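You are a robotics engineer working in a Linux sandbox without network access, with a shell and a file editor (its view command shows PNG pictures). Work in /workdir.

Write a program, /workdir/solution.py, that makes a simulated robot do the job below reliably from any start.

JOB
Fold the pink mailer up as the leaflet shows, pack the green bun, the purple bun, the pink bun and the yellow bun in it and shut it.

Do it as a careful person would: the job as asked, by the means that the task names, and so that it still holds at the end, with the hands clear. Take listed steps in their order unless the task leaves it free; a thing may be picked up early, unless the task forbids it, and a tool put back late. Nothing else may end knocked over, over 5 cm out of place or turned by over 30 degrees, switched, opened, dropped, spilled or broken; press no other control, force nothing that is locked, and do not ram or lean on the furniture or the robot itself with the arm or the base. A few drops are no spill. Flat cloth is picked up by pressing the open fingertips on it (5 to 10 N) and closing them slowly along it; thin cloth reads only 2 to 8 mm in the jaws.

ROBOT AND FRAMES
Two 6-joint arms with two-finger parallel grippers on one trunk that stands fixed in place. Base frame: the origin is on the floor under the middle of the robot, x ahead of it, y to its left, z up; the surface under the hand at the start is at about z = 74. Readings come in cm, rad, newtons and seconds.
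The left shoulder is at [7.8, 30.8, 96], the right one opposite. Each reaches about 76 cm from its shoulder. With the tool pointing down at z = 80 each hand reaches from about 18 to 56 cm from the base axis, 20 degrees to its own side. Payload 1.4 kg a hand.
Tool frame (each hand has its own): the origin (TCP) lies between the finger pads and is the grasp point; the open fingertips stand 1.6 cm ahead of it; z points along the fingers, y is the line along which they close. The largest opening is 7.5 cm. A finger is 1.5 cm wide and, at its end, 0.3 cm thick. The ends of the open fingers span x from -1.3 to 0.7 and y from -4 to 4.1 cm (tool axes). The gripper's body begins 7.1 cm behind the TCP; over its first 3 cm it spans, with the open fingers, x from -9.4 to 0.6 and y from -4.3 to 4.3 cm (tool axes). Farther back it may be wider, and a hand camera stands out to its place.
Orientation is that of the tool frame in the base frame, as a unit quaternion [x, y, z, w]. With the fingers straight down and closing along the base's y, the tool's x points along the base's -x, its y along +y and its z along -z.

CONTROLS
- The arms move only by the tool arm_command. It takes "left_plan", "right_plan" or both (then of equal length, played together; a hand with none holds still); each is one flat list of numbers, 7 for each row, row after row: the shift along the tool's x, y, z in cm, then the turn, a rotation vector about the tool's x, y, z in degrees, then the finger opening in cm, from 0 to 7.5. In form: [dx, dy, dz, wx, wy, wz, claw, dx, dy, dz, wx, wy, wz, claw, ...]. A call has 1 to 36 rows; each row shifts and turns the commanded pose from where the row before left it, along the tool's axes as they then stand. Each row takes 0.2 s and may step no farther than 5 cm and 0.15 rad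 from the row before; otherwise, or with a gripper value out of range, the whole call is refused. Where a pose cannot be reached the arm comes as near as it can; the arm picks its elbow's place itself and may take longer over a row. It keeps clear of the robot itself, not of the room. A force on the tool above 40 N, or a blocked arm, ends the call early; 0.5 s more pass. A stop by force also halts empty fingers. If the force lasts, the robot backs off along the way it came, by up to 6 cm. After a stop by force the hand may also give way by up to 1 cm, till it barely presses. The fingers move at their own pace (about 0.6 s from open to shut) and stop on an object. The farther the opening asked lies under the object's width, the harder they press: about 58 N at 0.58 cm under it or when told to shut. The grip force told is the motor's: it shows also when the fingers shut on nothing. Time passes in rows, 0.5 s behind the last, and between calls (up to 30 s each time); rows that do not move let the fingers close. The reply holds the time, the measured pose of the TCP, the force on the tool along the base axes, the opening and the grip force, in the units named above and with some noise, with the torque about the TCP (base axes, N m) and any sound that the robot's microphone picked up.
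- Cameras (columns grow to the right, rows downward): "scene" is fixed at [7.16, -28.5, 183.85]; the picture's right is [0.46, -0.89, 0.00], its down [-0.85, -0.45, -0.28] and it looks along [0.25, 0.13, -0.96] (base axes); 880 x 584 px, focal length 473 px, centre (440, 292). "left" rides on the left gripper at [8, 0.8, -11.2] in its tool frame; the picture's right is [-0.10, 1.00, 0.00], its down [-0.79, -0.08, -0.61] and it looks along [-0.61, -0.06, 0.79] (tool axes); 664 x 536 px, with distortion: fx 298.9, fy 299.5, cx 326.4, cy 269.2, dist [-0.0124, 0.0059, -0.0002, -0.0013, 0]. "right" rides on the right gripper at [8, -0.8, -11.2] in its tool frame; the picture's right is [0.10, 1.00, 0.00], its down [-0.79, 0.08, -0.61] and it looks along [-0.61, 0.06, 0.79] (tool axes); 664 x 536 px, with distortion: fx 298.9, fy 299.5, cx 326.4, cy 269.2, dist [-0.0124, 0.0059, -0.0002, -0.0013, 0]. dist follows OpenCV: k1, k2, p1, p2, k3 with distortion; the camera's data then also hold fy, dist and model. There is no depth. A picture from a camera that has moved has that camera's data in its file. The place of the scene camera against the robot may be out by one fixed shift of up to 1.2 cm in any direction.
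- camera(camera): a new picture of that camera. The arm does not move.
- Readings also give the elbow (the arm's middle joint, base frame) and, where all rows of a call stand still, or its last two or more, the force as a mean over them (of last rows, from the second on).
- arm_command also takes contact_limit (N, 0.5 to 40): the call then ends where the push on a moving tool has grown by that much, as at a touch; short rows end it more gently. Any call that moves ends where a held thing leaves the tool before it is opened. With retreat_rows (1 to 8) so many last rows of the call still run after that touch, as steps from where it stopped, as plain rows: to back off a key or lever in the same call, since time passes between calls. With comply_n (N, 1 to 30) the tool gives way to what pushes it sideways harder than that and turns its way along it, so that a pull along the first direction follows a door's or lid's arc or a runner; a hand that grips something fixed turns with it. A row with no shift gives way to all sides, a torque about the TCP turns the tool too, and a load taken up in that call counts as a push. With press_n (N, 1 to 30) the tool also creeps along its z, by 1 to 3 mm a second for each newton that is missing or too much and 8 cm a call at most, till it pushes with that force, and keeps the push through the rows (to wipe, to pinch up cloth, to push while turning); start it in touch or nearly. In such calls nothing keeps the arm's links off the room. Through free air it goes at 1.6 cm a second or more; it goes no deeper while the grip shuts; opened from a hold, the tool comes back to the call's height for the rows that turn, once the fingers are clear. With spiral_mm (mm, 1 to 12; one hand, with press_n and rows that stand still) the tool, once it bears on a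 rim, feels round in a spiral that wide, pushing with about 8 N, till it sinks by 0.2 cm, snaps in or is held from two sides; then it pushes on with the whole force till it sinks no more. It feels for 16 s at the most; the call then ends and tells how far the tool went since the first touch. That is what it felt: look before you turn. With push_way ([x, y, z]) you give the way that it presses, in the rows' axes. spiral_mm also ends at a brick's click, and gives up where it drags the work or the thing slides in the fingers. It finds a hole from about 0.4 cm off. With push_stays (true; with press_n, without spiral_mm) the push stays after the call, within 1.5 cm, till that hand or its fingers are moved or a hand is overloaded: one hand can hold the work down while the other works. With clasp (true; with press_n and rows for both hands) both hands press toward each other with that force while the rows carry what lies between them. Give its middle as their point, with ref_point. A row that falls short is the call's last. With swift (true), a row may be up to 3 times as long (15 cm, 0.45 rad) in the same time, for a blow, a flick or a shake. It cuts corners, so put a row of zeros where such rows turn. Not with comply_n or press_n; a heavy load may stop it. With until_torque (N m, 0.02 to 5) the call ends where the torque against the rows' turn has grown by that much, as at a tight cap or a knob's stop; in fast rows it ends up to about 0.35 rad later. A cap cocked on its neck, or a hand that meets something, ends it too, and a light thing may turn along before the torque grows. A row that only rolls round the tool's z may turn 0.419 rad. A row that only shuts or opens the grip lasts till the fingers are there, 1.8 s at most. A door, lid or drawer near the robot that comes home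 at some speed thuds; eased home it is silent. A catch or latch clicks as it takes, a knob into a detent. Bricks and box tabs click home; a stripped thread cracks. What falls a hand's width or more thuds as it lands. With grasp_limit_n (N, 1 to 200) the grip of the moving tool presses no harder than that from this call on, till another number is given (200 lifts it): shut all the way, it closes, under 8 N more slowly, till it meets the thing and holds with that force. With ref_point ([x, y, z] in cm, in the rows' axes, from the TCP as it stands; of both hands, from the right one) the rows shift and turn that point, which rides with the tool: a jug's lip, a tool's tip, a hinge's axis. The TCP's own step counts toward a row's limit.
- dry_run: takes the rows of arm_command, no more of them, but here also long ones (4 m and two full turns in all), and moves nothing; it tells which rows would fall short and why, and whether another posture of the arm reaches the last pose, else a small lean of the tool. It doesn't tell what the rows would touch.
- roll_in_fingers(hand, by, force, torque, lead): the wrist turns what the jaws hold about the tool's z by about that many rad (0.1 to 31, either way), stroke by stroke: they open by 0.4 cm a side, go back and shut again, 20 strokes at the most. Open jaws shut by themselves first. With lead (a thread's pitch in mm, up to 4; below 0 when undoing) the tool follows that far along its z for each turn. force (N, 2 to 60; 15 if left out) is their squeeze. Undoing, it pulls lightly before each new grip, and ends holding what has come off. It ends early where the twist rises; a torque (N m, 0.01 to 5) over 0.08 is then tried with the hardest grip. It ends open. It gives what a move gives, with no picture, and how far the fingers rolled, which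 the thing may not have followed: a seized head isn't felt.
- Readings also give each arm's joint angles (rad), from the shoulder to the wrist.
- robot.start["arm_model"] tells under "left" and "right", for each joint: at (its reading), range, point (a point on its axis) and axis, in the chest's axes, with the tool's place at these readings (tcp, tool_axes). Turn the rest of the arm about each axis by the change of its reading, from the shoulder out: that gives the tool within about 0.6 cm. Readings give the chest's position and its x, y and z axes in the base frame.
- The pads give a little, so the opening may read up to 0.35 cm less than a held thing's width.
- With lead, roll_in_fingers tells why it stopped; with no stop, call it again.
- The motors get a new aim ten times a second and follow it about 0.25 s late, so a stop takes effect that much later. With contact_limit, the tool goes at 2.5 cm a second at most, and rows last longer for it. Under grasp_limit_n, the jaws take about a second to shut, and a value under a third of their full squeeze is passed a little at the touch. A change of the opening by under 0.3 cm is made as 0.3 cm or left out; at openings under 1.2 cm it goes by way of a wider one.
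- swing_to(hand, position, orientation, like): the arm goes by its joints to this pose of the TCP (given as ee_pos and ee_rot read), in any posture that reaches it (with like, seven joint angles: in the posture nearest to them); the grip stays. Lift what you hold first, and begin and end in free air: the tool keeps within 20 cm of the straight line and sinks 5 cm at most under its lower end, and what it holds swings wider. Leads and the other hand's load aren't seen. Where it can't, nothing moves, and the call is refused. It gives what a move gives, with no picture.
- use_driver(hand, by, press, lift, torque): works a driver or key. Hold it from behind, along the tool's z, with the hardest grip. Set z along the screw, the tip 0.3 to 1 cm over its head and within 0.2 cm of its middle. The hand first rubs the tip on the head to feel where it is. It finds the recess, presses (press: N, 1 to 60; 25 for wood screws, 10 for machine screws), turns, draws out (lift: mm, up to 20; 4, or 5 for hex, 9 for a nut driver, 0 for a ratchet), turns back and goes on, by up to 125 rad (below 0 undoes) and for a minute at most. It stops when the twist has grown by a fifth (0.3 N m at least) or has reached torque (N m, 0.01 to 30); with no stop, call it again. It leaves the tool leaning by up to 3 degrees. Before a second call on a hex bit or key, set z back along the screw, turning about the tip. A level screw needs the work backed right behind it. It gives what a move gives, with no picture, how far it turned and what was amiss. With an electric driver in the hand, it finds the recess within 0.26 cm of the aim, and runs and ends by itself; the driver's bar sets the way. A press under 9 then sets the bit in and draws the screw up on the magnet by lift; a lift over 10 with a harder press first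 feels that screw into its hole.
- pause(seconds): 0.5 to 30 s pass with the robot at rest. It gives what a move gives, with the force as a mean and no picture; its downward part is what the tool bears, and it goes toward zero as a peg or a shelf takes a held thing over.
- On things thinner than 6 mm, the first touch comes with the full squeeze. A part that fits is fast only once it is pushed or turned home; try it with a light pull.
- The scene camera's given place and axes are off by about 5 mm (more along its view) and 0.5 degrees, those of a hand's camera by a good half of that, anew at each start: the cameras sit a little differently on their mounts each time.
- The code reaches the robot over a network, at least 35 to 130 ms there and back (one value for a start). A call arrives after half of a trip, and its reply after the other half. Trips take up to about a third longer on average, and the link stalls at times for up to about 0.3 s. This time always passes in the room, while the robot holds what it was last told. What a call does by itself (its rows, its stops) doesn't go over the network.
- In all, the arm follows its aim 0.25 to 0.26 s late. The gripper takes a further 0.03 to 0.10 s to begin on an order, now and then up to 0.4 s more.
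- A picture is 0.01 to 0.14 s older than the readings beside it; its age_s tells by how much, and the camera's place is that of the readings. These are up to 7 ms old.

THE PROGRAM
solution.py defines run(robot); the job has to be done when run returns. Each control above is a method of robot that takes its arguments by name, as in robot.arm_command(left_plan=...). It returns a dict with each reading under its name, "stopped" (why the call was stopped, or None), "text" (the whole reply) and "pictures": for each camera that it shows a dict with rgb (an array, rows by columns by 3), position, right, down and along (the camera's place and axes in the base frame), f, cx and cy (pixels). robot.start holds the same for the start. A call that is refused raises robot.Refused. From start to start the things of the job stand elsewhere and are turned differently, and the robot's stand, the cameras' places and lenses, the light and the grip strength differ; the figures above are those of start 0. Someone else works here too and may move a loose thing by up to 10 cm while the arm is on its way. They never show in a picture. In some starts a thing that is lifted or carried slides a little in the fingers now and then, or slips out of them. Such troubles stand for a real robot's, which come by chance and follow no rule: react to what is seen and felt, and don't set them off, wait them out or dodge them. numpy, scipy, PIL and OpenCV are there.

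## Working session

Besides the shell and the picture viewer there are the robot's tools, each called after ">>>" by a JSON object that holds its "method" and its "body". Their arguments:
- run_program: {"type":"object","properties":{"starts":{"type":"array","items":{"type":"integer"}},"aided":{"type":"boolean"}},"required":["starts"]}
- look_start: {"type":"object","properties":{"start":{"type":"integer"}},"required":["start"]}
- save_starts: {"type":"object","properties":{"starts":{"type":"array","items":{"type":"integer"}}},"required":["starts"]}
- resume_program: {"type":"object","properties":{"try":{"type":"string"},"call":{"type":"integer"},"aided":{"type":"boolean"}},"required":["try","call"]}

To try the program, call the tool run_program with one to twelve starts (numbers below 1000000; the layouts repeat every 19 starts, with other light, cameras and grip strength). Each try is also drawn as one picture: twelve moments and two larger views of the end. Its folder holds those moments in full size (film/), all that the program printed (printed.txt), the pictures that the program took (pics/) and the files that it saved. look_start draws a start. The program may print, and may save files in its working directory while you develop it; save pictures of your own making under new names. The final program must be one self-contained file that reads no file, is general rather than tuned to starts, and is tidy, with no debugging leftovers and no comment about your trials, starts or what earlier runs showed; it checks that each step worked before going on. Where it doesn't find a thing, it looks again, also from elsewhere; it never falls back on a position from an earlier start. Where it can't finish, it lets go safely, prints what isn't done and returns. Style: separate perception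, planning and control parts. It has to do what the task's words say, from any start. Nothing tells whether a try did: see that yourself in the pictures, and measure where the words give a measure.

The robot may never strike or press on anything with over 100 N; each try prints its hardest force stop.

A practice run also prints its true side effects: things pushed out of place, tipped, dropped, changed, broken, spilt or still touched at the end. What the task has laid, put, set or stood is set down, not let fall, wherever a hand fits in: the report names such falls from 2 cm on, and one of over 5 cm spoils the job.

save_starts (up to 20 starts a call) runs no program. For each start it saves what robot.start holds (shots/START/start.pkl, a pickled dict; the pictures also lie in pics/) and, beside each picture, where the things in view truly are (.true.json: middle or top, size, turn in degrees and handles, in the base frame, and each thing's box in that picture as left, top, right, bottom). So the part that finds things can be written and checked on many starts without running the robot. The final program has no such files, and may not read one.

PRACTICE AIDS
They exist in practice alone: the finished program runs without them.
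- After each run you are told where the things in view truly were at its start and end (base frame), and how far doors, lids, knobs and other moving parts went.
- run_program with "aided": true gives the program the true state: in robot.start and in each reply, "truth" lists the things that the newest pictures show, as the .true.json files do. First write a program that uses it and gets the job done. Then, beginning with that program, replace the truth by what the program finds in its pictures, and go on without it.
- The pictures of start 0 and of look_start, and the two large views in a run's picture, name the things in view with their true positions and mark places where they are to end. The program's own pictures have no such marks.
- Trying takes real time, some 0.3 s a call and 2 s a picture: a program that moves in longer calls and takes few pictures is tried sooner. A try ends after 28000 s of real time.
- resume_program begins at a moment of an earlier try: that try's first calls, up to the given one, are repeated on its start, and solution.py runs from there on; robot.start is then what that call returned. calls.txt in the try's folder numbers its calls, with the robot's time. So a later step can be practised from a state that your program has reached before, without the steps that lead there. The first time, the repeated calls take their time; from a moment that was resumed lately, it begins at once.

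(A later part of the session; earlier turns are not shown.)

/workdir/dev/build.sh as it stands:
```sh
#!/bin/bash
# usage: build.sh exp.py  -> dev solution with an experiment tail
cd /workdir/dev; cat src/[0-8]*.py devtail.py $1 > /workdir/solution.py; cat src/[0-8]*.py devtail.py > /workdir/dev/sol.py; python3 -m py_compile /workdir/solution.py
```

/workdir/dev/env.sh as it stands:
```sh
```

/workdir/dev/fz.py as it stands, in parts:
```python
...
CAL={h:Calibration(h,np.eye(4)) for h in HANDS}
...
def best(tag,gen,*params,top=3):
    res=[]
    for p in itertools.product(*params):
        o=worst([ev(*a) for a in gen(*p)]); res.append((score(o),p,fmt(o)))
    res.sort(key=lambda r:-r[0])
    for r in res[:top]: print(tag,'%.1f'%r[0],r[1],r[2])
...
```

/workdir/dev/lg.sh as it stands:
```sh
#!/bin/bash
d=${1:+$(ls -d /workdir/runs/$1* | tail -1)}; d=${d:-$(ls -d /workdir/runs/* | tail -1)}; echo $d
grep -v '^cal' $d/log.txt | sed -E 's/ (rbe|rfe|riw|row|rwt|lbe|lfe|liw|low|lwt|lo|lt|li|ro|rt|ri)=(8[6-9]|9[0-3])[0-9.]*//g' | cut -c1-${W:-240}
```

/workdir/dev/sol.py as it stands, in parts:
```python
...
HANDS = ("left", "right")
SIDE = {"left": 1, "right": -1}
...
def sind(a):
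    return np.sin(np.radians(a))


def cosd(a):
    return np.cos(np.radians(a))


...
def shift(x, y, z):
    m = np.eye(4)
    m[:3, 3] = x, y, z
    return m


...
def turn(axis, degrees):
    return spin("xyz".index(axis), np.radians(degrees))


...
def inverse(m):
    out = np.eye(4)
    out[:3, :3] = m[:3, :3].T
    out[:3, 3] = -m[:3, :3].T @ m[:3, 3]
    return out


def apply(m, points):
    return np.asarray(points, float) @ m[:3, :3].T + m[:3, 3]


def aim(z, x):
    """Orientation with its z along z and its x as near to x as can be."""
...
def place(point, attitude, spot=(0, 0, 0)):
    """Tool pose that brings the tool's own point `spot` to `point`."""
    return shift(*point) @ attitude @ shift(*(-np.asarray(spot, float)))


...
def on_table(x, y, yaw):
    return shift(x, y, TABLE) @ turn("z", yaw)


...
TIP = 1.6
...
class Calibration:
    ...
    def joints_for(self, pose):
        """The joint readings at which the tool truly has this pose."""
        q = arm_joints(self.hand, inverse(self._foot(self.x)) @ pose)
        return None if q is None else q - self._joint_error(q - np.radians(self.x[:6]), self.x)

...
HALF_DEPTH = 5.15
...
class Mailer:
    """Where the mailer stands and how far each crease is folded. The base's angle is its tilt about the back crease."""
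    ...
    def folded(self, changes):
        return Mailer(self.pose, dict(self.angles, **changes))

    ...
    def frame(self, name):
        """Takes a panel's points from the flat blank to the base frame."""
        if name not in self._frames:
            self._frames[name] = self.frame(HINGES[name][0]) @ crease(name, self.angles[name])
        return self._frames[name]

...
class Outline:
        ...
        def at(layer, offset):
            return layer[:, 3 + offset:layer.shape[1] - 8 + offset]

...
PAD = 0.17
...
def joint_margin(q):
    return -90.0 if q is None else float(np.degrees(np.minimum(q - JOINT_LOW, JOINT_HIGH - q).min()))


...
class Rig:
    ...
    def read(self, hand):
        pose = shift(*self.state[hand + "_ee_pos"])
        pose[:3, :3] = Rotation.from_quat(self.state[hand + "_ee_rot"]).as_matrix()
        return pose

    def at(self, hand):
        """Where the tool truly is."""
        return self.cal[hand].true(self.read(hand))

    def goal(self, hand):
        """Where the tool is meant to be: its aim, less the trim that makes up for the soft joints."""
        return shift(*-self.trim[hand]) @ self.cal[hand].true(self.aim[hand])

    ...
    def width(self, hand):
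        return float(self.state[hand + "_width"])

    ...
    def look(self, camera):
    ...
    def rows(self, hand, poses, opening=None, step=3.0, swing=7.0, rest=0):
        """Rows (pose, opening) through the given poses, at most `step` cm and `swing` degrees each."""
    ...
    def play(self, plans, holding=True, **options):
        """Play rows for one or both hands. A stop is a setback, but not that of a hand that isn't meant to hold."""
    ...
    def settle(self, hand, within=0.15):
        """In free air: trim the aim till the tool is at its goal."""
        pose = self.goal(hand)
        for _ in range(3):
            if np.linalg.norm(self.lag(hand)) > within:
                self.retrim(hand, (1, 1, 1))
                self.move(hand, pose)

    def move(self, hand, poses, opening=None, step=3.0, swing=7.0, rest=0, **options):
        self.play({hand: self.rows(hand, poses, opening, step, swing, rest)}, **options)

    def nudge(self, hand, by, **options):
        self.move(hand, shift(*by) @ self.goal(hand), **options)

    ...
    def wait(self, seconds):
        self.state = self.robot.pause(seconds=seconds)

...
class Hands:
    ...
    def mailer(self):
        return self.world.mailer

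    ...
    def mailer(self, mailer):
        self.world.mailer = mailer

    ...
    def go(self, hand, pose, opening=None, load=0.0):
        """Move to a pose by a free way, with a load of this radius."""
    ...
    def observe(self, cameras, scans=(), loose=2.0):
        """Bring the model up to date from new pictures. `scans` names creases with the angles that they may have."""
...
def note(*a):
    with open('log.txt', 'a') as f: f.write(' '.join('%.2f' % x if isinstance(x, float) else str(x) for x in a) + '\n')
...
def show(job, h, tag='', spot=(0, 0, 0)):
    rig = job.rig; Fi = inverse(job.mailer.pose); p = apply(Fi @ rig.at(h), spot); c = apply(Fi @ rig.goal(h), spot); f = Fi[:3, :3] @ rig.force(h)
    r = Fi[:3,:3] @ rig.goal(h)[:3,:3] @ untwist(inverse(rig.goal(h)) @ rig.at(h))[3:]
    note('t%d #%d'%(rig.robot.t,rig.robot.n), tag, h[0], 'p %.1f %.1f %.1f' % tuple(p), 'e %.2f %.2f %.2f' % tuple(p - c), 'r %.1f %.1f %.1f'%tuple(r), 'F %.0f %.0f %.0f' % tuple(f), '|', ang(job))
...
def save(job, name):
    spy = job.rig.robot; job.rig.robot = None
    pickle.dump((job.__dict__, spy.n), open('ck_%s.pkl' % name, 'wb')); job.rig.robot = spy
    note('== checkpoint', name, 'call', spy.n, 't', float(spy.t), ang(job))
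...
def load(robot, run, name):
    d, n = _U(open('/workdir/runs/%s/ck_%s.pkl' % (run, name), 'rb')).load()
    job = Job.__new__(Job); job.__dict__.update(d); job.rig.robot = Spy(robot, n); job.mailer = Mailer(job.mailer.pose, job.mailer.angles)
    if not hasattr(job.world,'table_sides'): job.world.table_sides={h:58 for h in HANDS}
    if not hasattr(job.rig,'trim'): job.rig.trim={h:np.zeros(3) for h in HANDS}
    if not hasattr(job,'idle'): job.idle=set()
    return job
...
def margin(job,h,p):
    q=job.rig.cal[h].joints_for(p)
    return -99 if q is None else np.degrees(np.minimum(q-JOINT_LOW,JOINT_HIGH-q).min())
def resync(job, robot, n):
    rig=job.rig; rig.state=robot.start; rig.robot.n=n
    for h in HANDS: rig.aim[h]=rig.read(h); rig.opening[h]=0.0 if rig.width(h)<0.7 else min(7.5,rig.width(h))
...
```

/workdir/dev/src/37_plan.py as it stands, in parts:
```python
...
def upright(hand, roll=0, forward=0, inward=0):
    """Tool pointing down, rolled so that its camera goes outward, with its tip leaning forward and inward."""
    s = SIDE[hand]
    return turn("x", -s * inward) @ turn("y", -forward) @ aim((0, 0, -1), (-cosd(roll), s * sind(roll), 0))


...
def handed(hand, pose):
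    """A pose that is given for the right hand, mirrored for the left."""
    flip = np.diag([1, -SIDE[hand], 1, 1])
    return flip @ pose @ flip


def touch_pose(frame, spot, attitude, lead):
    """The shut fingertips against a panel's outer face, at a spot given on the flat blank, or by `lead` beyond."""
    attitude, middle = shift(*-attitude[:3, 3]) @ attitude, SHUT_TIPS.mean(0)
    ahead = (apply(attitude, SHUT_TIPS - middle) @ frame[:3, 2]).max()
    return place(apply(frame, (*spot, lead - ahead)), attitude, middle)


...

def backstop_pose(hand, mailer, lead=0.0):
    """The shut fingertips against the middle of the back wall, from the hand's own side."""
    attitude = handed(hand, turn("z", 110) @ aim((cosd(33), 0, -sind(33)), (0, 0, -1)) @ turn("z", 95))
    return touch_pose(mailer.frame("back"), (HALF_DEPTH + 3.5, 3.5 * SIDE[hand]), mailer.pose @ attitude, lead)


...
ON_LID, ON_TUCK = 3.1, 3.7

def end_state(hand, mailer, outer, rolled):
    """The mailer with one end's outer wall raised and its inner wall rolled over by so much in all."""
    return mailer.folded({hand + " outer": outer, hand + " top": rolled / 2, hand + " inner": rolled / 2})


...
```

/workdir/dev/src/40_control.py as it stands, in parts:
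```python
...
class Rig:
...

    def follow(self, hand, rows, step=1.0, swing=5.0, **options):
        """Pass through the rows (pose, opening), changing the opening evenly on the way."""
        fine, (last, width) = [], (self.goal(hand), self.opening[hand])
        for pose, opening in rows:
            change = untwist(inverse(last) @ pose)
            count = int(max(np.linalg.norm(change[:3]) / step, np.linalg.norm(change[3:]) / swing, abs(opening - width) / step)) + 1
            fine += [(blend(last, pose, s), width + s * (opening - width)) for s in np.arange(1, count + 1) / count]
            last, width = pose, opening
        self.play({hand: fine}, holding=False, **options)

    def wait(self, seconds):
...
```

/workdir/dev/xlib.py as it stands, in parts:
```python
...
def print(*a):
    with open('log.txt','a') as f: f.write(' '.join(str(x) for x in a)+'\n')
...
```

```bash
W=200 /workdir/dev/lg.sh
```

```text
/workdir/runs/063_start10
t619 #372 see r 31.84 21.88 4.6 moved [ 0.11  0.02 -0.13] share 0.64/80 f=88 b=89 l=3 t=45 lw=89 rw=85 | (33.2 21.6 5) bw=89.4 fw=89.1 l=1.1 rlw=85.8 tf=44.6
t623 #375 pinch 0.24 r p -5.2 -5.3 5.1 e 0.12 0.25 0.03 r -0.3 -0.0 -0.0 F -1 -1 0 | (33.2 21.6 5 tilt1) bw=89.4 fw=89.1 llw=89.2 l=1.1 rlw=85.8
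stand [32 14  5] [32. 14.  5.] 0.00
t625 #376 led w 0.24 r p -5.0 -5.0 5.1 e 0.28 0.47 -0.11 r -0.0 -0.1 -0.0 F 1 3 1 | (33.5 14.0 5 tilt1) bw=89.4 fw=89.1 l=1.1 rlw=85.8 tf=44.5
t625 #377 led w 0.24 r p -5.0 -5.1 5.0 e 0.32 0.43 -0.04 r -0.2 -0.0 -0.1 F -0 1 3 | (33.6 14.0 5 tilt1) bw=89.4 fw=89.1 l=1.1 rlw=85.8 tf=44.5
best pose right 0 1.50
t631 #382 see lrs 32.07 14.20 4.9 moved [ 0.09  0.2  -0.12] share 0.65/604 f=90 b=88 l=3 t=45 lw=90 rw=86 | (33.5 14.0 5) llw=89.2 rlw=85.8 tf=44.5
t636 #384 see r 32.25 14.44 5.7 moved [0.2  0.22 0.77] share 0.55/28 f=90 b=88 l=3 t=45 lw=90 rw=85 | (33.5 14.0 5) bw=89.4 fw=89.1 l=1.0 rlw=85.8 tf=44.5
t641 #389 stop r p 6.4 -4.9 4.6 e -0.05 -0.07 0.07 r -0.9 0.1 0.3 F 2 0 -1 | (33.5 14.0 5) bw=89.4 fw=89.1 l=1.0 rlw=85.8 tf=44.5
t644 #392 see lr 32.42 14.43 4.4 moved [ 0.16 -0.02 -1.29] share 0.45/165 f=108 b=91 t=47 lw=90 rw=85 | (33.5 14.0 5) bw=89.4 fw=89.1 llw=89.2 l=1.0 rlw=85.8 tf=44.5
== checkpoint ready call 393 t 646.40 (33.5 14.0 5) bw=89.4 fw=89.1 llw=89.2 l=1.0 rlw=85.8 tf=44.5
t647 #395 0 42 w 6.5 f 0.1 j 19 lag [-0.08 -0.08  0.05] l p 5.9 0.3 21.5 e 0.26 0.03 0.03 r -0.0 0.3 0.9 F 0 -0 0 | (33.5 14.0 5) bw=89.4 fw=89.1 l=1.0 rlw=85.8 tf=44.5
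t649 #397 5 52 w 6.5 f 0.1 j 17 lag [-0.08 -0.08  0.06] l p 4.9 0.1 20.7 e 0.62 -0.15 0.22 r -0.2 -0.3 0.4 F 3 -2 2 | (33.5 14.0 5) bw=90.5 fw=89.3 l=3.7 rlw=85.8 tf=46.8
t650 #399 14 63 w 6.5 f 0.0 j 16 lag [-0.08 -0.08  0.07] l p 2.9 0.2 18.9 e 0.58 -0.11 0.26 r -0.5 -0.5 0.5 F 1 -1 4 | (33.5 14.0 5) bw=91.2 fw=89.4 l=10.9 rlw=85.8 tf=62.6
t652 #401 24 75 w 6.5 f 0.0 j 17 lag [-0.08 -0.08  0.07] l p 0.8 0.1 16.8 e 0.09 -0.17 0.37 r -0.3 0.2 0.4 F 0 -1 5 | (33.5 14.0 5) bw=91.2 fw=89.4 l=23.9 rlw=85.8 tf=70.1
t653 #403 30 86 w 4.9 f 1.3 j 13 lag [-0.06 -0.07  0.08] l p -0.9 0.3 15.0 e -0.40 -0.00 0.46 r 0.2 1.7 1.2 F -2 -1 5 | (33.6 14.0 5) bw=91.2 fw=89.4 l=32.6 rlw=86.7 tf=73.3
t655 #405 32 98 w 4.3 f 4.1 j 24 lag [-0.01 -0.03  0.07] l p -1.7 0.3 14.3 e -0.99 -0.04 0.25 r 0.1 3.6 0.9 F -2 -1 5 | (33.7 14.1 5) bw=91.2 fw=89.4 l=38.8 rlw=87.8 tf=76.1
t656 #407 32 110 w 3.9 f 2.1 j 33 lag [0.23 0.09 0.09] l p -1.9 0.4 13.8 e -1.25 0.15 0.04 r 0.1 4.4 0.7 F -4 -1 5 | (34.1 14.2 4) bw=91.2 fw=89.4 l=43.7 rlw=88.0 tf=79.1
t657 #409 32 120 w 3.4 f 3.2 j 40 lag [0.35 0.11 0.06] l p -2.0 0.6 13.5 e -1.38 0.26 -0.09 r 0.5 4.6 0.6 F -4 -1 6 | (34.4 14.3 3) bw=91.2 fw=89.4 l=46.2 rlw=88.1 tf=86.4
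  !! call 410 ['stopped in row 1 (left hand): the held thing left the tool; the commanded pose is now the measured one']
t660 #412 40 120 w 3.4 f 1.4 j 48 lag [ 0.93  0.23 -0.08] l p -2.5 1.0 12.5 e -0.64 0.58 -0.29 r 1.3 2.3 -0.2 F -3 0 4 | (35.2 14.6 0) bw=91.2 fw=89.4 l=55.4 rlw=88.3 tf=75.2
t661 #414 50 120 w 3.4 f 1.1 j 42 lag [ 1.17  0.26 -0.14] l p -3.0 1.0 10.9 e -0.52 0.70 -0.53 r 2.1 2.4 -0.1 F -5 1 3 | (35.6 14.4 -2) bw=91.2 fw=89.4 l=65.0 rlw=88.5 tf=76.9
t662 #416 58 120 w 3.3 f 1.3 j 34 lag [ 1.31  0.26 -0.19] l p -3.3 1.0 9.8 e -0.23 0.69 -0.56 r 2.2 1.9 -0.2 F -6 1 3 | (35.8 14.2 -4) bw=91.2 fw=89.4 l=71.5 rlw=88.7 tf=77.0
t663 #418 66 118 w 3.3 f 1.0 j 29 lag [ 1.36  0.26 -0.21] l p -3.6 0.7 8.6 e 0.01 0.41 -0.59 r 2.1 1.3 -0.4 F -5 1 3 | (36.0 13.6 -7) bw=91.2 fw=89.4 l=77.9 rlw=88.8 tf=76.5
t666 #420 open w 6.6 f 1.1 j 46 lag [ 0.66  0.11 -0.16] l p -4.0 0.0 10.2 e 0.94 -0.25 0.11 r 0.1 -2.2 0.4 F 0 -0 2 | (35.0 13.0 -7) bw=91.2 fw=89.5 l=68.1 rlw=88.6 tf=52.6
t667 #422 lid 75 w 6.9 f 0.2 j 39 lag [ 0.64  0.11 -0.16] l p -4.0 0.1 10.0 e 1.17 -0.16 0.10 r 0.3 -2.8 0.2 F -0 1 2 | (35.0 13.0 -7) bw=91.2 fw=89.5 l=72.8 rlw=88.7 tf=47.8
t668 #424 lid 85 w 6.9 f 0.1 j 42 lag [ 0.64  0.11 -0.16] l p -4.3 0.1 8.8 e 1.09 -0.24 0.09 r 0.3 -2.3 -0.0 F 0 0 3 | (35.0 13.0 -7) bw=91.2 fw=89.5 l=82.9 rlw=88.9 tf=47.8
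t669 #426 lid 90 w 6.8 f 0.1 j 43 lag [ 0.64  0.11 -0.15] l p -4.3 0.1 8.4 e 1.11 -0.18 0.26 r 0.4 -2.3 -0.0 F -1 -0 10 | (35.0 13.0 -7) bw=91.2 fw=90.0 l=86.0 rlw=88.9 tf=42.6
t670 #428 lid 93 w 6.8 f 0.1 j 44 lag [ 0.64  0.11 -0.15] l p -4.3 0.2 8.3 e 1.16 -0.07 0.52 r 0.6 -2.5 0.1 F -3 -1 14 | (35.0 13.0 -7) bw=91.2 fw=90.2 l=86.3 rlw=88.9 tf=40.1
t679 #431 off l p -4.7 -0.0 13.4 e 0.75 -0.32 -0.38 r 0.0 -1.4 -0.2 F -0 0 -1 | (34.4 12.9 -7) bw=91.2 fw=90.9 l=54.9 rlw=88.3 tf=40.3
t700 #433 end l p -4.7 -0.0 13.5 e 0.76 -0.33 -0.30 r -0.1 -1.5 -0.1 F 0 -0 -0 | (34.4 12.9 -7) bw=91.0 fw=90.6 l=54.8 rlw=88.3 tf=40.3
```

```bash
cd /workdir/dev; . ./env.sh; python3 - <<'E'
p='src/37_plan.py'; s=open(p).read()
a=s.index('def backstop_pose('); b=s.index('def end_state(')
s=s[:a]+'''ON_LID, ON_TUCK, OFF_MIDDLE = 3.1, 3.8, 2.0


def backstop_pose(hand, mailer, lead=0.0):
    """The shut fingertips against the back wall, from the hand's own side."""
    attitude = handed(hand, turn("z", 112) @ aim((cosd(30), 0, -sind(30)), (0, 0, -1)) @ turn("z", 92))
    return touch_pose(mailer.frame("back"), (HALF_DEPTH + 4.8, (OFF_MIDDLE - 0.5) * SIDE[hand]), mailer.pose @ attitude, lead)


def ridge_point(mailer, lid, tuck, beyond):
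    """A point on the outer face of the tuck, `beyond` its crease, or on the lid for a distance below 0."""
    state = Mailer(np.eye(4), dict(mailer.angles, lid=lid, tuck=tuck))
    return apply(state.frame("tuck" if beyond > 0 else "lid"), (21.41 + beyond, 0, 0))


def ridge_tip(hand, beyond, opening):
    """The edge of the front fingertip in the tool's frame, or of the rear one for a distance below 0."""
    return -0.3, -np.sign(beyond) * SIDE[hand] * (opening / 2 + PAD), TIP


def ridge_row(hand, mailer, lid, tuck, beyond, lean, opening):
    """The fingers astride the tuck's crease: the front tip is on that point of the tuck, or the rear one on the lid."""
    point = ridge_point(mailer, lid, tuck, beyond) - (0, SIDE[hand] * OFF_MIDDLE, 0)
    return mailer.pose @ place(point, upright(hand, 90, lean), ridge_tip(hand, beyond, opening)), opening


def wedge_row(hand, mailer, lid, tuck, clear=0.0):
    """The front tip on the tuck, and the rear one so much clear of the lid."""
    span = ridge_point(mailer, lid, tuck, -ON_LID) + clear * np.array([cosd(lid), 0, sind(lid)]) - ridge_point(mailer, lid, tuck, ON_TUCK)
    return ridge_row(hand, mailer, lid, tuck, ON_TUCK, np.degrees(np.arctan2(span[2], span[0])), np.linalg.norm(span) - 2 * PAD)


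'''+s[b:]
open(p,'w').write(s)
E
cat > x1.py <<'E'
@guarded
def run(robot):
    job=load(robot,'062_start10','ready'); rig=job.rig; h='left'; o='right'
    resync(job,robot,379); job.mailer=job.mailer.moved(on_table(32.07,14.2,4.9)); job.observe([*HANDS,'scene'])
    m=job.mailer; note([(l,t,'%.0f'%np.degrees(np.arcsin((inverse(m.pose)@wedge_row(h,m,l,t,c)[0])[0,2])),'%.1f'%wedge_row(h,m,l,t,c)[1]) for l,t,c in ((28,87,1.2),(32,108,1.2),(46,118,1.0),(66,118,0))])
    job.go(o,backstop_pose(o,job.mailer,-2.0),0.0); rig.move(o,backstop_pose(o,job.mailer,-0.4),step=1); rig.settle(o); rig.move(o,backstop_pose(o,job.mailer,0.1)); show(job,o,'stop')
    first=ridge_row(h,m,0,35,3.8,12,6.5)
    job.go(h,shift(0,0,1.5)@first[0],6.5); rig.settle(h)
    save(job,'ready')
    stop=rig.at(o)[:3,3]; S=rig.goal(o); ex={k:np.zeros(3) for k in HANDS}
    def step(tag,row,servo=True):
        pose,w=row
        if not servo: ex[h]*=0; ex[o]*=0.5
        rig.play({h:rig.rows(h,shift(*ex[h])@pose,w,step=0.7),o:rig.rows(o,shift(*ex[o])@S)},holding=False)
        moved=(rig.at(o)[:3,3]-stop)*(1,1,0); tip=ridge_tip(h,1,w)
        if servo:
            ex[o]-=moved; ex[h]+=apply(pose,tip)+moved-apply(rig.at(h),ridge_tip(h,1,rig.width(h))); ex[h]*=min(1,3/np.linalg.norm(ex[h]))
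        rig.look(h); show(job,h,tag+' w %.1f f %.1f j %.0f moved %s ex %s %s'%(rig.width(h),rig.state[h+'_grasp_force'],margin(job,h,rig.goal(h)),moved,ex[o],ex[h]))
    for l,t,b in ((0,42,10),(5,52,6),(14,63,2),(22,75,-2)): step('%d %d'%(l,t),ridge_row(h,m,l,t,3.8,b,6.5))
    for l,t,c in ((27,87,1.2),(30,98,1.2),(32,108,1.2),(36,116,1.2),(45,118,1.0),(54,118,0.8),(61,118,0.5),(66,117,0)): step('%d %d'%(l,t),wedge_row(h,m,l,t,c))
    step('open',ridge_row(h,m,70,0,-3.1,12,6.5),False)
    for a in (78,86,90,93): step('lid %d'%a,ridge_row(h,m,a,0,-3.1,0,7.0),False)
    rig.wait(8); rig.nudge(h,(0,0,9),holding=False); job.mailer=m.folded({'lid':90,'tuck':90}); rig.look(h); show(job,h,'off'); rig.wait(20); rig.look(h); show(job,h,'end')
E
./build.sh x1.py
```

```text
(no output)
```

>>> {"method": "resume_program", "body": {"try": "063_start10", "call": 379, "aided": true}}

```text
start 10: the program ran to its end; ended at 631 s after 3 calls; force stops 0; side effects: none; picture: runs/064_start10/film.png
truly, at the start (base frame, cm): pink mailer middle [41.0, 1.7, 74.1], turned -106.0 degrees; green bun middle [75.7, 27.8, 76.0], turned 62.0 degrees; pink mailer inside top [41.4, 1.6, 74.3], turned -106.0 degrees; purple bun middle [49.6, 37.4, 76.0], turned -148.0 degrees; pink bun middle [64.3, -37.5, 76.0], turned -14.0 degrees; yellow bun middle [57.8, -24.8, 76.0], turned -115.0 degrees; pink mailer right front ear middle [29.1, -10.2, 74.1], turned to -0.0 degrees (shut 90.0, open 0.0); pink mailer right outer wall middle [36.6, -13.7, 74.1], turned to -0.0 degrees (shut 90.0, open 0.0); pink mailer right wall top middle [35.6, -17.0, 74.1], turned to -0.0 degrees (shut 90.0, open 0.0); pink mailer right inner wall middle [34.7, -20.3, 74.1],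 turned to -0.0 degrees (shut 90.0, open 0.0); pink mailer front wall middle [33.1, 4.0, 74.1], turned to 0.0 degrees (shut 90.0, open 0.0); pink mailer left front ear middle [37.3, 18.1, 74.1], turned to -0.0 degrees (shut 90.0, open 0.0); pink mailer right back ear middle [44.8, -14.7, 74.1], turned to 0.0 degrees (shut 90.0, open 0.0); pink mailer left outer wall middle [45.5, 17.1, 74.1], turned to -0.0 degrees (shut 90.0, open 0.0); pink mailer back wall middle [49.0, -0.6, 74.1], turned to -0.0 degrees (shut 90.0, open 0.0); pink mailer left wall top middle [46.4, 20.4, 74.1], turned to -0.0 degrees (shut 90.0, open 0.0)
truly, at the end (base frame, cm): pink mailer middle [33.5, 14.0, 74.1], turned -85.0 degrees; green bun middle [75.7, 27.8, 76.0], turned 62.0 degrees; pink mailer inside top [33.9, 14.0, 74.3], turned -85.0 degrees; purple bun middle [49.6, 37.4, 76.0], turned -148.0 degrees; pink bun middle [64.3, -37.5, 76.0], turned -14.0 degrees; yellow bun middle [57.8, -24.8, 76.0], turned -115.0 degrees; pink mailer left lid wing middle [35.4, 25.9, 85.4], turned to 89.2 degrees (shut 90.0, open 0.0); pink mailer left wall top middle [32.4, 26.4, 80.4], turned to 91.3 degrees (shut 90.0, open 0.0); pink mailer right lid wing middle [37.4, 2.4, 85.4], turned to 85.8 degrees (shut 90.0, open 0.0); pink mailer right wall top middle [34.6, 1.5, 80.5], turned to 90.3 degrees (shut 90.0, open 0.0); pink mailer left outer wall middle [32.4, 26.8, 77.3], turned to 89.6 degrees (shut 90.0, open 0.0); pink mailer left inner wall middle [32.5, 26.1, 77.4], turned to 88.0 degrees (shut 90.0, open 0.0); pink mailer right front ear middle [31.7, 1.2, 77.2], turned to 89.4 degrees (shut 90.0, open 0.0); pink mailer tuck flap middle [36.7, 14.2, 92.4], turned to 44.5 degrees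 (shut 90.0, open 0.0); pink mailer right outer wall middle [34.7, 1.2, 77.3], turned to 89.6 degrees (shut 90.0, open 0.0); pink mailer right inner wall middle [34.6, 1.9, 77.4], turned to 89.1 degrees (shut 90.0, open 0.0)
truly, parts that move: pink mailer right front ear turns from 90 (shut) to 0 (open) degrees: -0 at the start, -0 to 89.4 on the way, 89.4 at the end; pink mailer right outer wall turns from 90 (shut) to 0 (open) degrees: -0 at the start, -0 to 89.6 on the way, 89.6 at the end; pink mailer right wall top turns from 90 (shut) to 0 (open) degrees: -0 at the start, -0 to 90.3 on the way, 90.3 at the end; pink mailer right inner wall turns from 90 (shut) to 0 (open) degrees: -0 at the start, -0 to 89.1 on the way, 89.1 at the end; pink mailer front wall turns from 90 (shut) to 0 (open) degrees: 0 at the start, 0 to 89.1 on the way, 89.1 at the end; pink mailer left front ear turns from 90 (shut) to 0 (open) degrees: -0 at the start, -0 to -0 on the way, -0 at the end; pink mailer right back ear turns from 90 (shut) to 0 (open) degrees: 0 at the start, 0 to 89.4 on the way, 89.4 at the end; pink mailer left outer wall turns from 90 (shut) to 0 (open) degrees: -0 at the start, -0 to 89.6 on the way, 89.6 at the end
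```

```bash
W=250 /workdir/dev/lg.sh | sed -E 's/ (bw|fw|llw|rlw)=(8[5-9]|9[01])[.0-9]*//g'
```

```text
/workdir/runs/064_start10
t631 #382 see lrs 32.07 14.20 4.9 moved [-0.   -0.   -0.01] share 0.65/606 f=90 b=88 l=3 t=45 lw=90 rw=86 | (33.5 14.0 5) tf=44.5
[(28, 87, '-8', '5.8'), (32, 108, '8', '5.1'), (46, 118, '27', '4.4'), (66, 118, '42', '3.5')]
no way right -12.42 {'table': np.float64(4.4045157416771445), 'stand': np.float64(11.270794862665173), 'hand': np.float64(1.2112119837079263), 'arm': 7.162122102279214, 'other arm': 30.160529687197087} {'table': np.float64(16.966643786738288), 'stand
Traceback (most recent call last):
  File "solution.py", line 2083, in run
    try: f(robot)
         ~^^^^^^^
  File "solution.py", line 2124, in run
    job.go(o,backstop_pose(o,job.mailer,-2.0),0.0); rig.move(o,backstop_pose(o,job.mailer,-0.4),step=1); rig.settle(o); rig.move(o,backstop_pose(o,job.mailer,0.1)); show(job,o,'stop')
    ~~~~~~^^^^^^^^^^^^^^^^^^^^^^^^^^^^^^^^^^^^^^^^
  File "solution.py", line 1609, in go
    raise Setback("no free way for the %s hand" % hand)
solmod.Setback: no free way for the right hand
```

```bash
cd /workdir/dev; . ./env.sh; cat > /tmp/f9.py <<'E'
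from fz import *
import fz
TRAY={'front':89,'back':89,'right wing':88,'left wing':88,'tuck':45}
for s in HANDS: TRAY.update({s+' front ear':90,s+' back ear':90,s+' outer':90,s+' top':90,s+' inner':90})
def stop(m,Y,heading,slope,roll,h='right',lead=0):
    att=handed(h,turn('z',heading)@aim((cosd(slope),0,-sind(slope)),(0,0,-1))@turn('z',roll))
    return touch_pose(m.frame('back'),(5.15+4.8,SIDE[h]*Y),m.pose@att,lead)
def gen(x,y,yaw,Y,hd,sl,roll):
    m=Mailer(on_table(x,y,yaw),TRAY); p=stop(m,Y,hd,sl,roll); o=[('right',m,stop(m,Y,hd,sl,roll,lead=-2),0.0),('right',m,stop(m,Y,hd,sl,roll,lead=1.5)@shift(0,0,0),0.0)][:1]
    for r in (ridge_row('left',m,0,35,3.8,12,6.5),wedge_row('left',m,28,87,1.0),wedge_row('left',m,66,118)):
        o.append(('right',m,p,0.0,r))
    return o
def sc(o): return min(v+(1.2 if k=='hand' else 0) for k,v in o.items() if k!='jn')
fz.score=sc
for box in ((32,14,5),(32,18,0),(32,18,5),(32,14,0),(32,10,0),(30,16,5),(34,18,5)):
  m=Mailer(on_table(*box),TRAY)
  print(box,['%.0f'%joint_margin(CAL['left'].joints_for(r[0])) for r in (ridge_row('left',m,0,35,3.8,12,6.5),ridge_row('left',m,22,75,3.8,-2,6.5),wedge_row('left',m,27,87,1.0),wedge_row('left',m,66,118))],np.degrees(CAL['right'].joints_for(stop(m,1.5,112,30,92))))
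  best('stop',gen,*[(b,) for b in box],(1.5,),(100,104,108,112),(22,28,34,40),(80,92,104),top=2)
E
time python3 /tmp/f9.py
```

```text
(32, 14, 5) ['24', '23', '21', '33'] [35.4  74.29 48.1  43.41 31.05 18.46]
stop 2.1 (32, 14, 5, 1.5, 108, 22, 104) table 2.2 hand 0.9 arm 2.9 j3 2.1
stop 2.0 (32, 14, 5, 1.5, 108, 22, 92) hand 0.8 j3 2.1 other arm 2.4
(32, 18, 0) ['27', '25', '22', '20'] [38.37 72.   54.11 27.88 33.81 32.43]
stop 2.1 (32, 18, 0, 1.5, 108, 22, 104) table 2.2 hand 0.9 j5 2.6
stop 2.0 (32, 18, 0, 1.5, 108, 22, 92) hand 0.8 j5 2.6 other arm 2.6
(32, 18, 5) ['27', '25', '22', '24'] [38.77 83.19 30.22 47.13 32.02 24.62]
stop 1.8 (32, 18, 5, 1.5, 104, 22, 92) hand 0.6 j3 2.3 other arm 2.4
stop 1.8 (32, 18, 5, 1.5, 104, 22, 104) table 2.2 hand 0.6 j3 2.4 other arm 2.7
(32, 14, 0) ['25', '23', '21', '29'] [34.86 66.69 64.49 27.73 32.4  26.55]
stop 2.2 (32, 14, 0, 1.5, 112, 22, 104) table 2.3 hand 1.0 j5 2.2
stop 2.1 (32, 14, 0, 1.5, 112, 22, 92) hand 0.9 j5 2.2 other arm 2.5
(32, 10, 0) ['22', '21', '18', '38'] [31.03 62.99 71.61 30.2  31.21 19.63]
stop 1.8 (32, 10, 0, 1.5, 104, 22, 92) hand 0.6 j5 2.4 other arm 2.2
stop 1.8 (32, 10, 0, 1.5, 104, 22, 104) table 2.2 hand 0.6 j5 2.4 other arm 2.5
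(30, 16, 5) ['26', '25', '23', '28'] [38.43 71.23 54.84 34.98 31.91 24.02]
stop 2.1 (30, 16, 5, 1.5, 108, 22, 104) table 2.2 hand 0.9 j5 2.3
stop 2.0 (30, 16, 5, 1.5, 108, 22, 92) hand 0.8 j5 2.3 other arm 2.6AttributeError: 'NoneType' object has no attribute 'degrees'

The above exception was the direct cause of the following exception:

Traceback (most recent call last):
  File "/tmp/f9.py", line 17, in <module>
    print(box,['%.0f'%joint_margin(CAL['left'].joints_for(r[0])) for r in (ridge_row('left',m,0,35,3.8,12,6.5),ridge_row('left',m,22,75,3.8,-2,6.5),wedge_row('left',m,27,87,1.0),wedge_row('left',m,66,118))],np.degrees(CAL['right'].joints_for(stop(m,1.5,112,30,92))))
                                                                                                                                                                                                               ~~~~~~~~~~^^^^^^^^^^^^^^^^^^^^^^^^^^^^^^^^^^^^^^^^^^^^^^^^
TypeError: loop of ufunc does not support argument 0 of type NoneType which has no callable degrees method

real	0m2.335s
user	0m2.494s
sys	0m0.060s
```

```bash
cd /workdir/dev; . ./env.sh; sed -i 's/turn("z", 112) @ aim((cosd(30), 0, -sind(30)), (0, 0, -1)) @ turn("z", 92)/turn("z", 108) @ aim((cosd(23), 0, -sind(23)), (0, 0, -1)) @ turn("z", 96)/' src/37_plan.py; sed -i 's/backstop_pose(o,job.mailer,-2.0)/backstop_pose(o,job.mailer,-1.5)/' x1.py; ./build.sh x1.py
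```

```text
(no output)
```

>>> {"method": "resume_program", "body": {"try": "063_start10", "call": 379, "aided": true}}

```text
start 10: the program ran to its end; ended at 700 s after 50 calls; force stops 0; side effects: bun mailer flap is still touched; picture: runs/065_start10/film.png
truly, at the start (base frame, cm): pink mailer middle [41.0, 1.7, 74.1], turned -106.0 degrees; green bun middle [75.7, 27.8, 76.0], turned 62.0 degrees; pink mailer inside top [41.4, 1.6, 74.3], turned -106.0 degrees; purple bun middle [49.6, 37.4, 76.0], turned -148.0 degrees; pink bun middle [64.3, -37.5, 76.0], turned -14.0 degrees; yellow bun middle [57.8, -24.8, 76.0], turned -115.0 degrees; pink mailer right front ear middle [29.1, -10.2, 74.1], turned to -0.0 degrees (shut 90.0, open 0.0); pink mailer right outer wall middle [36.6, -13.7, 74.1], turned to -0.0 degrees (shut 90.0, open 0.0); pink mailer right wall top middle [35.6, -17.0, 74.1], turned to -0.0 degrees (shut 90.0, open 0.0); pink mailer right inner wall middle [34.7, -20.3, 74.1], turned to -0.0 degrees (shut 90.0, open 0.0); pink mailer front wall middle [33.1, 4.0, 74.1], turned to 0.0 degrees (shut 90.0, open 0.0); pink mailer left front ear middle [37.3, 18.1, 74.1], turned to -0.0 degrees (shut 90.0, open 0.0); pink mailer right back ear middle [44.8, -14.7, 74.1], turned to 0.0 degrees (shut 90.0, open 0.0); pink mailer left outer wall middle [45.5, 17.1, 74.1], turned to -0.0 degrees (shut 90.0, open 0.0); pink mailer back wall middle [49.0, -0.6, 74.1], turned to -0.0 degrees (shut 90.0, open 0.0); pink mailer left wall top middle [46.4, 20.4, 74.1], turned to -0.0 degrees (shut 90.0, open 0.0)
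truly, at the end (base frame, cm): pink mailer middle [27.6, 14.0, 74.7], turned -86.0 degrees; green bun middle [75.7, 27.8, 76.0], turned 62.0 degrees; purple bun middle [49.6, 37.4, 76.0], turned -148.0 degrees; pink bun middle [64.3, -37.5, 76.0], turned -14.0 degrees; yellow bun middle [57.8, -24.8, 76.0], turned -115.0 degrees; pink mailer tuck flap middle [27.7, 14.0, 89.8], turned to 76.9 degrees (shut 90.0, open 0.0); pink mailer lid middle [31.9, 14.3, 85.2], turned to 21.9 degrees (shut 90.0, open 0.0); pink mailer back wall middle [33.0, 14.3, 77.3], turned to 90.4 degrees (shut 90.0, open 0.0); pink mailer front wall middle [22.8, 13.6, 78.3], turned to 89.5 degrees (shut 90.0, open 0.0); pink mailer left lid wing middle [28.9, 25.8, 84.5], turned to 89.1 degrees (shut 90.0, open 0.0); pink mailer left wall top middle [27.4, 26.5, 80.9], turned to 91.1 degrees (shut 90.0, open 0.0); pink mailer left outer wall middle [27.0, 26.8, 77.8], turned to 89.6 degrees (shut 90.0, open 0.0)
truly, parts that move: pink mailer right front ear turns from 90 (shut) to 0 (open) degrees: -0 at the start, -0 to 89.5 on the way, 89.4 at the end; pink mailer right outer wall turns from 90 (shut) to 0 (open) degrees: -0 at the start, -0 to 89.6 on the way, 89.6 at the end; pink mailer right wall top turns from 90 (shut) to 0 (open) degrees: -0 at the start, -0 to 90.3 on the way, 90.1 at the end; pink mailer right inner wall turns from 90 (shut) to 0 (open) degrees: -0 at the start, -0 to 89.3 on the way, 89.3 at the end; pink mailer front wall turns from 90 (shut) to 0 (open) degrees: 0 at the start, 0 to 89.5 on the way, 89.5 at the end; pink mailer left front ear turns from 90 (shut) to 0 (open) degrees: -0 at the start, -0 to 89.4 on the way, 89.4 at the end; pink mailer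 right back ear turns from 90 (shut) to 0 (open) degrees: 0 at the start, 0 to 89.4 on the way, 89.4 at the end; pink mailer left outer wall turns from 90 (shut) to 0 (open) degrees: -0 at the start, -0 to 89.6 on the way, 89.6 at the end
```

```bash
W=250 /workdir/dev/lg.sh | sed -E 's/ (bw|fw|llw|rlw)=(8[5-9]|9[01])[.0-9]*//g'
```

```text
/workdir/runs/065_start10
t631 #382 see lrs 32.07 14.20 4.9 moved [ 0.   -0.   -0.02] share 0.65/607 f=90 b=88 l=3 t=45 lw=90 rw=86 | (33.5 14.0 5) tf=44.5
[(28, 87, '-8', '5.8'), (32, 108, '8', '5.1'), (46, 118, '27', '4.4'), (66, 118, '42', '3.5')]
t639 #386 stop r p 6.4 -3.0 5.5 e -0.05 -0.00 -0.02 r -0.4 0.1 -0.5 F 2 1 -1 | (33.4 14.0 5) l=1.0 tf=44.5
== checkpoint ready call 387 t 642.70 (33.4 14.0 5) l=1.0 tf=44.5
t643 #389 0 42 w 6.5 f 0.0 j 17 moved [ 0.    0.01 -0.  ] ex [-0.   -0.01  0.  ] [ 0.26 -0.21 -0.03] l p 6.2 -1.5 21.6 e -0.24 0.20 0.02 r 0.5 0.2 -0.3 F 2 -1 1 | (33.4 14.0 5) l=1.0 tf=44.5
t645 #391 5 52 w 6.5 f 0.2 j 15 moved [0.   0.01 0.  ] ex [-0.   -0.02  0.  ] [ 0.08 -0.14 -0.19] l p 5.2 -1.8 20.8 e -0.07 0.11 0.21 r 0.2 -0.3 -0.7 F -0 1 2 | (33.4 14.0 5) l=3.3 tf=46.0
t647 #393 14 63 w 6.5 f 0.0 j 16 moved [0.   0.01 0.  ] ex [-0.   -0.03  0.  ] [ 0.16 -0.03 -0.19] l p 2.9 -1.8 19.0 e -0.16 0.00 0.19 r 0.3 -0.0 -0.7 F 2 -1 4 | (33.4 14.0 5) l=11.6 tf=61.5
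t648 #395 22 75 w 6.5 f 0.0 j 16 moved [ 0.03 -0.01  0.  ] ex [-0.03 -0.02  0.  ] [ 0.39 -0.03 -0.43] l p 1.4 -1.7 17.3 e -0.36 0.01 0.42 r -0.2 0.2 -0.6 F 1 -2 4 | (33.4 14.0 5) l=20.8 tf=69.1
t650 #397 27 87 w 5.8 f 0.6 j 14 moved [-0.08  0.02  0.  ] ex [ 0.05 -0.04  0.  ] [ 1.12  0.   -0.56] l p 0.1 -1.6 15.3 e -1.16 0.15 0.43 r 0.3 2.3 0.6 F -2 -1 5 | (33.4 14.0 5) l=30.3 tf=74.1
t651 #399 30 98 w 5.5 f 1.5 j 25 moved [0.16 0.01 0.  ] ex [-0.12 -0.05  0.  ] [ 2.27 -0.03 -0.44] l p -0.4 -1.6 14.4 e -1.96 0.24 0.19 r -0.1 4.8 0.2 F -2 -2 6 | (33.7 14.1 5) l=35.8 tf=83.8
t652 #401 32 108 w 5.1 f 1.6 j 34 moved [ 0.32  0.08 -0.  ] ex [-0.44 -0.13  0.  ] [ 2.69 -0.24 -0.29] l p 0.3 -1.4 13.9 e -2.15 0.51 0.06 r 0.4 5.1 0.1 F -3 -2 6 | (34.0 14.2 4) l=35.0 tf=106.2
t653 #403 36 116 w 4.7 f 1.4 j 44 moved [ 0.24  0.   -0.  ] ex [-0.68 -0.13  0.  ] [ 2.28 -0.59 -0.04] l p 0.6 -1.5 13.3 e -1.81 0.70 -0.12 r 1.3 4.5 -0.4 F -3 0 2 | (34.0 14.2 4) l=32.9 tf=126.8
t655 #405 45 118 w 4.4 f 0.3 j 56 moved [ 0.05 -0.03 -0.  ] ex [-0.73 -0.1   0.  ] [ 0.93 -0.67 -0.05] l p 0.1 -1.9 12.6 e -0.74 0.63 -0.01 r 1.4 2.1 -0.7 F -2 1 3 | (33.8 14.2 4) l=24.9 tf=132.6
t656 #407 54 118 w 4.2 f 3.3 j 45 moved [-0.47 -0.04 -0.  ] ex [-0.27 -0.06  0.  ] [-0.47 -0.27 -0.45] l p -1.4 -2.3 11.9 e -0.01 0.19 0.45 r 0.7 -0.5 -0.8 F 1 -0 1 | (33.3 13.8 3 tilt1) l=32.8 tf=135.2
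  !! call 408 ['stopped in row 3 (left hand): the held thing left the tool; the commanded pose is now the measured one']
t659 #410 61 118 w 4.0 f 3.8 j 37 moved [-0.28  0.27  0.  ] ex [ 0.01 -0.33  0.  ] [-0.93  0.41 -0.7 ] l p -2.9 -2.1 10.7 e 0.53 -0.21 0.72 r 0.3 -2.4 -0.1 F 1 -1 5 | (32.6 13.8 3) l=43.3 tf=135.7
  !! call 411 ['stopped in row 2 (left hand): the held thing left the tool; the commanded pose is now the measured one']
t661 #413 66 117 w 3.5 f 4.9 j 33 moved [-0.24  0.03  0.  ] ex [ 0.26 -0.37  0.  ] [-0.94  0.45 -0.68] l p -3.6 -1.7 9.4 e 0.54 -0.46 0.66 r -0.3 -2.1 -0.3 F 1 -3 5 | (32.6 14.1 4) l=60.0 tf=133.2
t664 #415 open w 6.7 f 13.3 j 49 moved [-0.04  0.21  0.  ] ex [ 0.13 -0.18  0.  ] [-0.  0. -0.] l p -2.2 -1.4 11.3 e 2.42 0.34 1.35 r 2.9 -7.7 -0.3 F 0 0 14 | (32.8 14.2 4 tilt7) l=41.9 tf=83.1
t665 #417 lid 78 w 7.1 f 10.4 j 38 moved [-0.14  0.29  0.  ] ex [ 0.06 -0.09  0.  ] [-0.  0. -0.] l p -1.7 -1.4 10.9 e 3.28 0.30 1.04 r 2.5 -9.4 -0.4 F 2 -1 17 | (32.9 14.2 4) l=28.2 tf=92.7
t666 #419 lid 86 w 7.1 f 9.4 j 40 moved [-0.14  0.29  0.  ] ex [ 0.03 -0.05  0.  ] [-0.  0. -0.] l p -1.5 -1.4 10.0 e 3.59 0.25 1.12 r 2.7 -9.9 -0.8 F 3 -0 17 | (32.9 14.2 4) l=29.1 tf=101.1
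t667 #421 lid 90 w 7.1 f 8.6 j 41 moved [-0.16  0.32  0.  ] ex [ 0.02 -0.02  0.  ] [-0.  0. -0.] l p -1.5 -1.4 9.6 e 3.65 0.33 1.17 r 2.7 -10.2 -0.8 F 3 -0 19 | (32.9 14.2 4) l=30.1 tf=104.1
t668 #423 lid 93 w 7.1 f 8.6 j 42 moved [-0.19  0.35  0.  ] ex [ 0.01 -0.01  0.  ] [-0.  0. -0.] l p -1.4 -1.4 9.2 e 3.84 0.34 1.15 r 2.9 -10.5 -0.9 F 4 1 19 | (32.9 14.2 4) l=31.2 tf=107.3
  !! call 425 ['stopped in row 3 (left hand): the held thing left the tool; the commanded pose is now the measured one']
t679 #427 off l p -5.3 -1.7 17.0 e -0.10 0.04 -0.10 r -0.0 0.1 -0.1 F -1 1 -1 | (27.6 14.0 4 tilt6) l=21.9 tf=77.0
t700 #429 end l p -5.3 -1.7 17.0 e -0.07 -0.02 -0.04 r -0.1 0.1 -0.0 F -0 0 -0 | (27.6 14.0 4 tilt6) l=21.9 tf=76.9
```

```bash
cd /workdir/dev; . ./env.sh; cat > /tmp/f10.py <<'E'
from fz import *
m=Mailer(np.eye(4),{'back':90,'front':90})
for l,t,c in ((22,75,1.2),(26,82,1.0),(29,88,0.8),(31,94,0.5),(32,100,0.2),(33,105,0),(34,110,0),(38,112,0),(44,113,0),(50,113,0),(56,113,0),(62,111,0),(68,106,0)):
    p,w=wedge_row('left',m,l,t,c); print(l,t,'lean %.0f w %.1f'%(np.degrees(np.arcsin(p[0,2])),w),p[:3,3])
E
python3 /tmp/f10.py
cat > x1.py <<'E'
@guarded
def run(robot):
    job=load(robot,'065_start10','ready'); rig=job.rig; h='left'; o='right'; m=job.mailer
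    stop=rig.at(o)[:3,3]; S=rig.goal(o); ex={k:np.zeros(3) for k in HANDS}
    def step(tag,row,beyond,servo=1.0):
        pose,w=row
        rig.play({h:rig.blended(h,[(shift(*ex[h])@pose,w)],step=0.7),o:rig.rows(o,shift(*ex[o])@S)},holding=False)
        moved=(rig.at(o)[:3,3]-stop)*(1,1,0); tip=ridge_tip(h,beyond,w)
        ex[o]-=moved; ex[h]+=servo*(apply(pose,tip)+moved*(beyond>0)-apply(rig.at(h),ridge_tip(h,beyond,rig.width(h)))); ex[h]*=min(1,2.5/np.linalg.norm(ex[h]))
        rig.look(h); show(job,h,tag+' w %.1f f %.1f moved %s ex %s'%(rig.width(h),rig.state[h+'_grasp_force'],moved,ex[h]))
    for l,t,b in ((0,42,10),(5,52,6),(14,63,2),(21,74,-2)): step('%d %d'%(l,t),ridge_row(h,m,l,t,3.8,b,6.5),1)
    for l,t,c in ((25,82,1.0),(28,88,0.8),(30,94,0.5),(32,100,0.2),(33,105,0)): step('%d %d'%(l,t),wedge_row(h,m,l,t,c),1)
    for l,t in ((35,110),(40,112),(46,113),(52,113),(58,113)): step('%d %d'%(l,t),wedge_row(h,m,l,t),-1)
    for l,b,w in ((63,35,3.7),(68,32,3.7),(73,22,3.9),(78,10,4.2),(84,4,4.4)): step('lid %d'%l,ridge_row(h,m,l,0,-3.1,b,w),-1)
    for l in (89,93): step('lid %d'%l,ridge_row(h,m,l,0,-3.1,0,4.4),-1,0)
    rig.wait(8); rig.nudge(h,(0,0,9),holding=False); job.mailer=m.folded({'lid':90,'tuck':90}); rig.look(h); show(job,h,'off'); rig.wait(20); rig.look(h); show(job,h,'end')
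E
python3 - <<'E'
p='src/40_control.py'; s=open(p).read()
s=s.replace('''    def follow(self, hand, rows, step=1.0, swing=5.0, **options):
        """Pass through the rows (pose, opening), changing the opening evenly on the way."""
''','''    def blended(self, hand, rows, step=1.0, swing=5.0):
        """Short rows through the given ones (pose, opening), with the opening changing evenly on the way."""
''').replace('''        self.play({hand: fine}, holding=False, **options)
''','''        return fine

    def follow(self, hand, rows, step=1.0, swing=5.0):
        self.play({hand: self.blended(hand, rows, step, swing)}, holding=False)
''')
open(p,'w').write(s)
E
./build.sh x1.py
```

```text
22 75 lean -18 w 6.2 [ 1.23 -1.7  15.86]
26 82 lean -12 w 5.8 [ 0.46 -1.7  15.31]
29 88 lean -6 w 5.5 [-0.07 -1.7  14.83]
31 94 lean -3 w 5.0 [-0.43 -1.7  14.39]
32 100 lean -0 w 4.5 [-0.63 -1.7  14.06]
33 105 lean 3 w 4.1 [-0.78 -1.7  13.78]
34 110 lean 7 w 3.9 [-0.87 -1.7  13.56]
38 112 lean 12 w 3.8 [-1.33 -1.7  13.08]
44 113 lean 19 w 3.8 [-1.98 -1.7  12.34]
50 113 lean 25 w 3.8 [-2.55 -1.7  11.56]
56 113 lean 31 w 3.8 [-3.05 -1.7  10.73]
62 111 lean 35 w 3.9 [-3.49 -1.7   9.88]
68 106 lean 38 w 4.1 [-3.9  -1.7   9.03]
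```

>>> {"method": "resume_program", "body": {"try": "065_start10", "call": 387, "aided": true}}

```text
start 10: the program ran to its end; ended at 700 s after 47 calls; force stops 0; side effects: none; picture: runs/066_start10/film.png
truly, at the start (base frame, cm): pink mailer middle [41.0, 1.7, 74.1], turned -106.0 degrees; green bun middle [75.7, 27.8, 76.0], turned 62.0 degrees; pink mailer inside top [41.4, 1.6, 74.3], turned -106.0 degrees; purple bun middle [49.6, 37.4, 76.0], turned -148.0 degrees; pink bun middle [64.3, -37.5, 76.0], turned -14.0 degrees; yellow bun middle [57.8, -24.8, 76.0], turned -115.0 degrees; pink mailer right front ear middle [29.1, -10.2, 74.1], turned to -0.0 degrees (shut 90.0, open 0.0); pink mailer right outer wall middle [36.6, -13.7, 74.1], turned to -0.0 degrees (shut 90.0, open 0.0); pink mailer right wall top middle [35.6, -17.0, 74.1], turned to -0.0 degrees (shut 90.0, open 0.0); pink mailer right inner wall middle [34.7, -20.3, 74.1], turned to -0.0 degrees (shut 90.0, open 0.0); pink mailer front wall middle [33.1, 4.0, 74.1], turned to 0.0 degrees (shut 90.0, open 0.0); pink mailer left front ear middle [37.3, 18.1, 74.1], turned to -0.0 degrees (shut 90.0, open 0.0); pink mailer right back ear middle [44.8, -14.7, 74.1], turned to 0.0 degrees (shut 90.0, open 0.0); pink mailer left outer wall middle [45.5, 17.1, 74.1], turned to -0.0 degrees (shut 90.0, open 0.0); pink mailer back wall middle [49.0, -0.6, 74.1], turned to -0.0 degrees (shut 90.0, open 0.0); pink mailer left wall top middle [46.4, 20.4, 74.1], turned to -0.0 degrees (shut 90.0, open 0.0)
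truly, at the end (base frame, cm): green bun middle [75.7, 27.8, 76.0], turned 62.0 degrees; purple bun middle [49.6, 37.4, 76.0], turned -148.0 degrees; pink bun middle [64.3, -37.5, 76.0], turned -14.0 degrees; yellow bun middle [57.8, -24.8, 76.0], turned -115.0 degrees; pink mailer back wall middle [38.5, 14.3, 77.3], turned to 91.2 degrees (shut 90.0, open 0.0); pink mailer lid middle [33.5, 13.9, 80.2], turned to 91.4 degrees (shut 90.0, open 0.0); pink mailer right lid wing middle [34.5, 2.2, 77.9], turned to 89.0 degrees (shut 90.0, open 0.0); pink mailer right inner wall middle [34.4, 1.8, 77.4], turned to 89.2 degrees (shut 90.0, open 0.0); pink mailer right wall top middle [34.5, 1.4, 80.5], turned to 90.1 degrees (shut 90.0, open 0.0); pink mailer tuck flap middle [28.6, 13.5, 77.2], turned to 88.2 degrees (shut 90.0, open 0.0); pink mailer right outer wall middle [34.5, 1.1, 77.3], turned to 89.6 degrees (shut 90.0, open 0.0); pink mailer front wall middle [28.3, 13.5, 77.3], turned to 89.2 degrees (shut 90.0, open 0.0); pink mailer left lid wing middle [32.7, 25.6, 77.9], turned to 89.2 degrees (shut 90.0, open 0.0); pink mailer left inner wall middle [32.5, 26.0, 77.4], turned to 88.1 degrees (shut 90.0, open 0.0); pink mailer left wall top middle [32.5, 26.4, 80.4], turned to 91.2 degrees (shut 90.0, open 0.0); pink mailer left outer wall middle [32.4, 26.7, 77.3], turned to 89.6 degrees (shut 90.0, open 0.0)
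truly, parts that move: pink mailer right front ear turns from 90 (shut) to 0 (open) degrees: -0 at the start, -0 to 89.5 on the way, 89.5 at the end; pink mailer right outer wall turns from 90 (shut) to 0 (open) degrees: -0 at the start, -0 to 89.6 on the way, 89.6 at the end; pink mailer right wall top turns from 90 (shut) to 0 (open) degrees: -0 at the start, -0 to 90.3 on the way, 90.1 at the end; pink mailer right inner wall turns from 90 (shut) to 0 (open) degrees: -0 at the start, -0 to 89.2 on the way, 89.2 at the end; pink mailer front wall turns from 90 (shut) to 0 (open) degrees: 0 at the start, 0 to 89.5 on the way, 89.2 at the end; pink mailer left front ear turns from 90 (shut) to 0 (open) degrees: -0 at the start, -0 to 89.4 on the way, 89.4 at the end; pink mailer right back ear turns from 90 (shut) to 0 (open) degrees: 0 at the start, 0 to 89.4 on the way, 89.4 at the end; pink mailer left outer wall turns from 90 (shut) to 0 (open) degrees: -0 at the start, -0 to 89.6 on the way, 89.6 at the end
```

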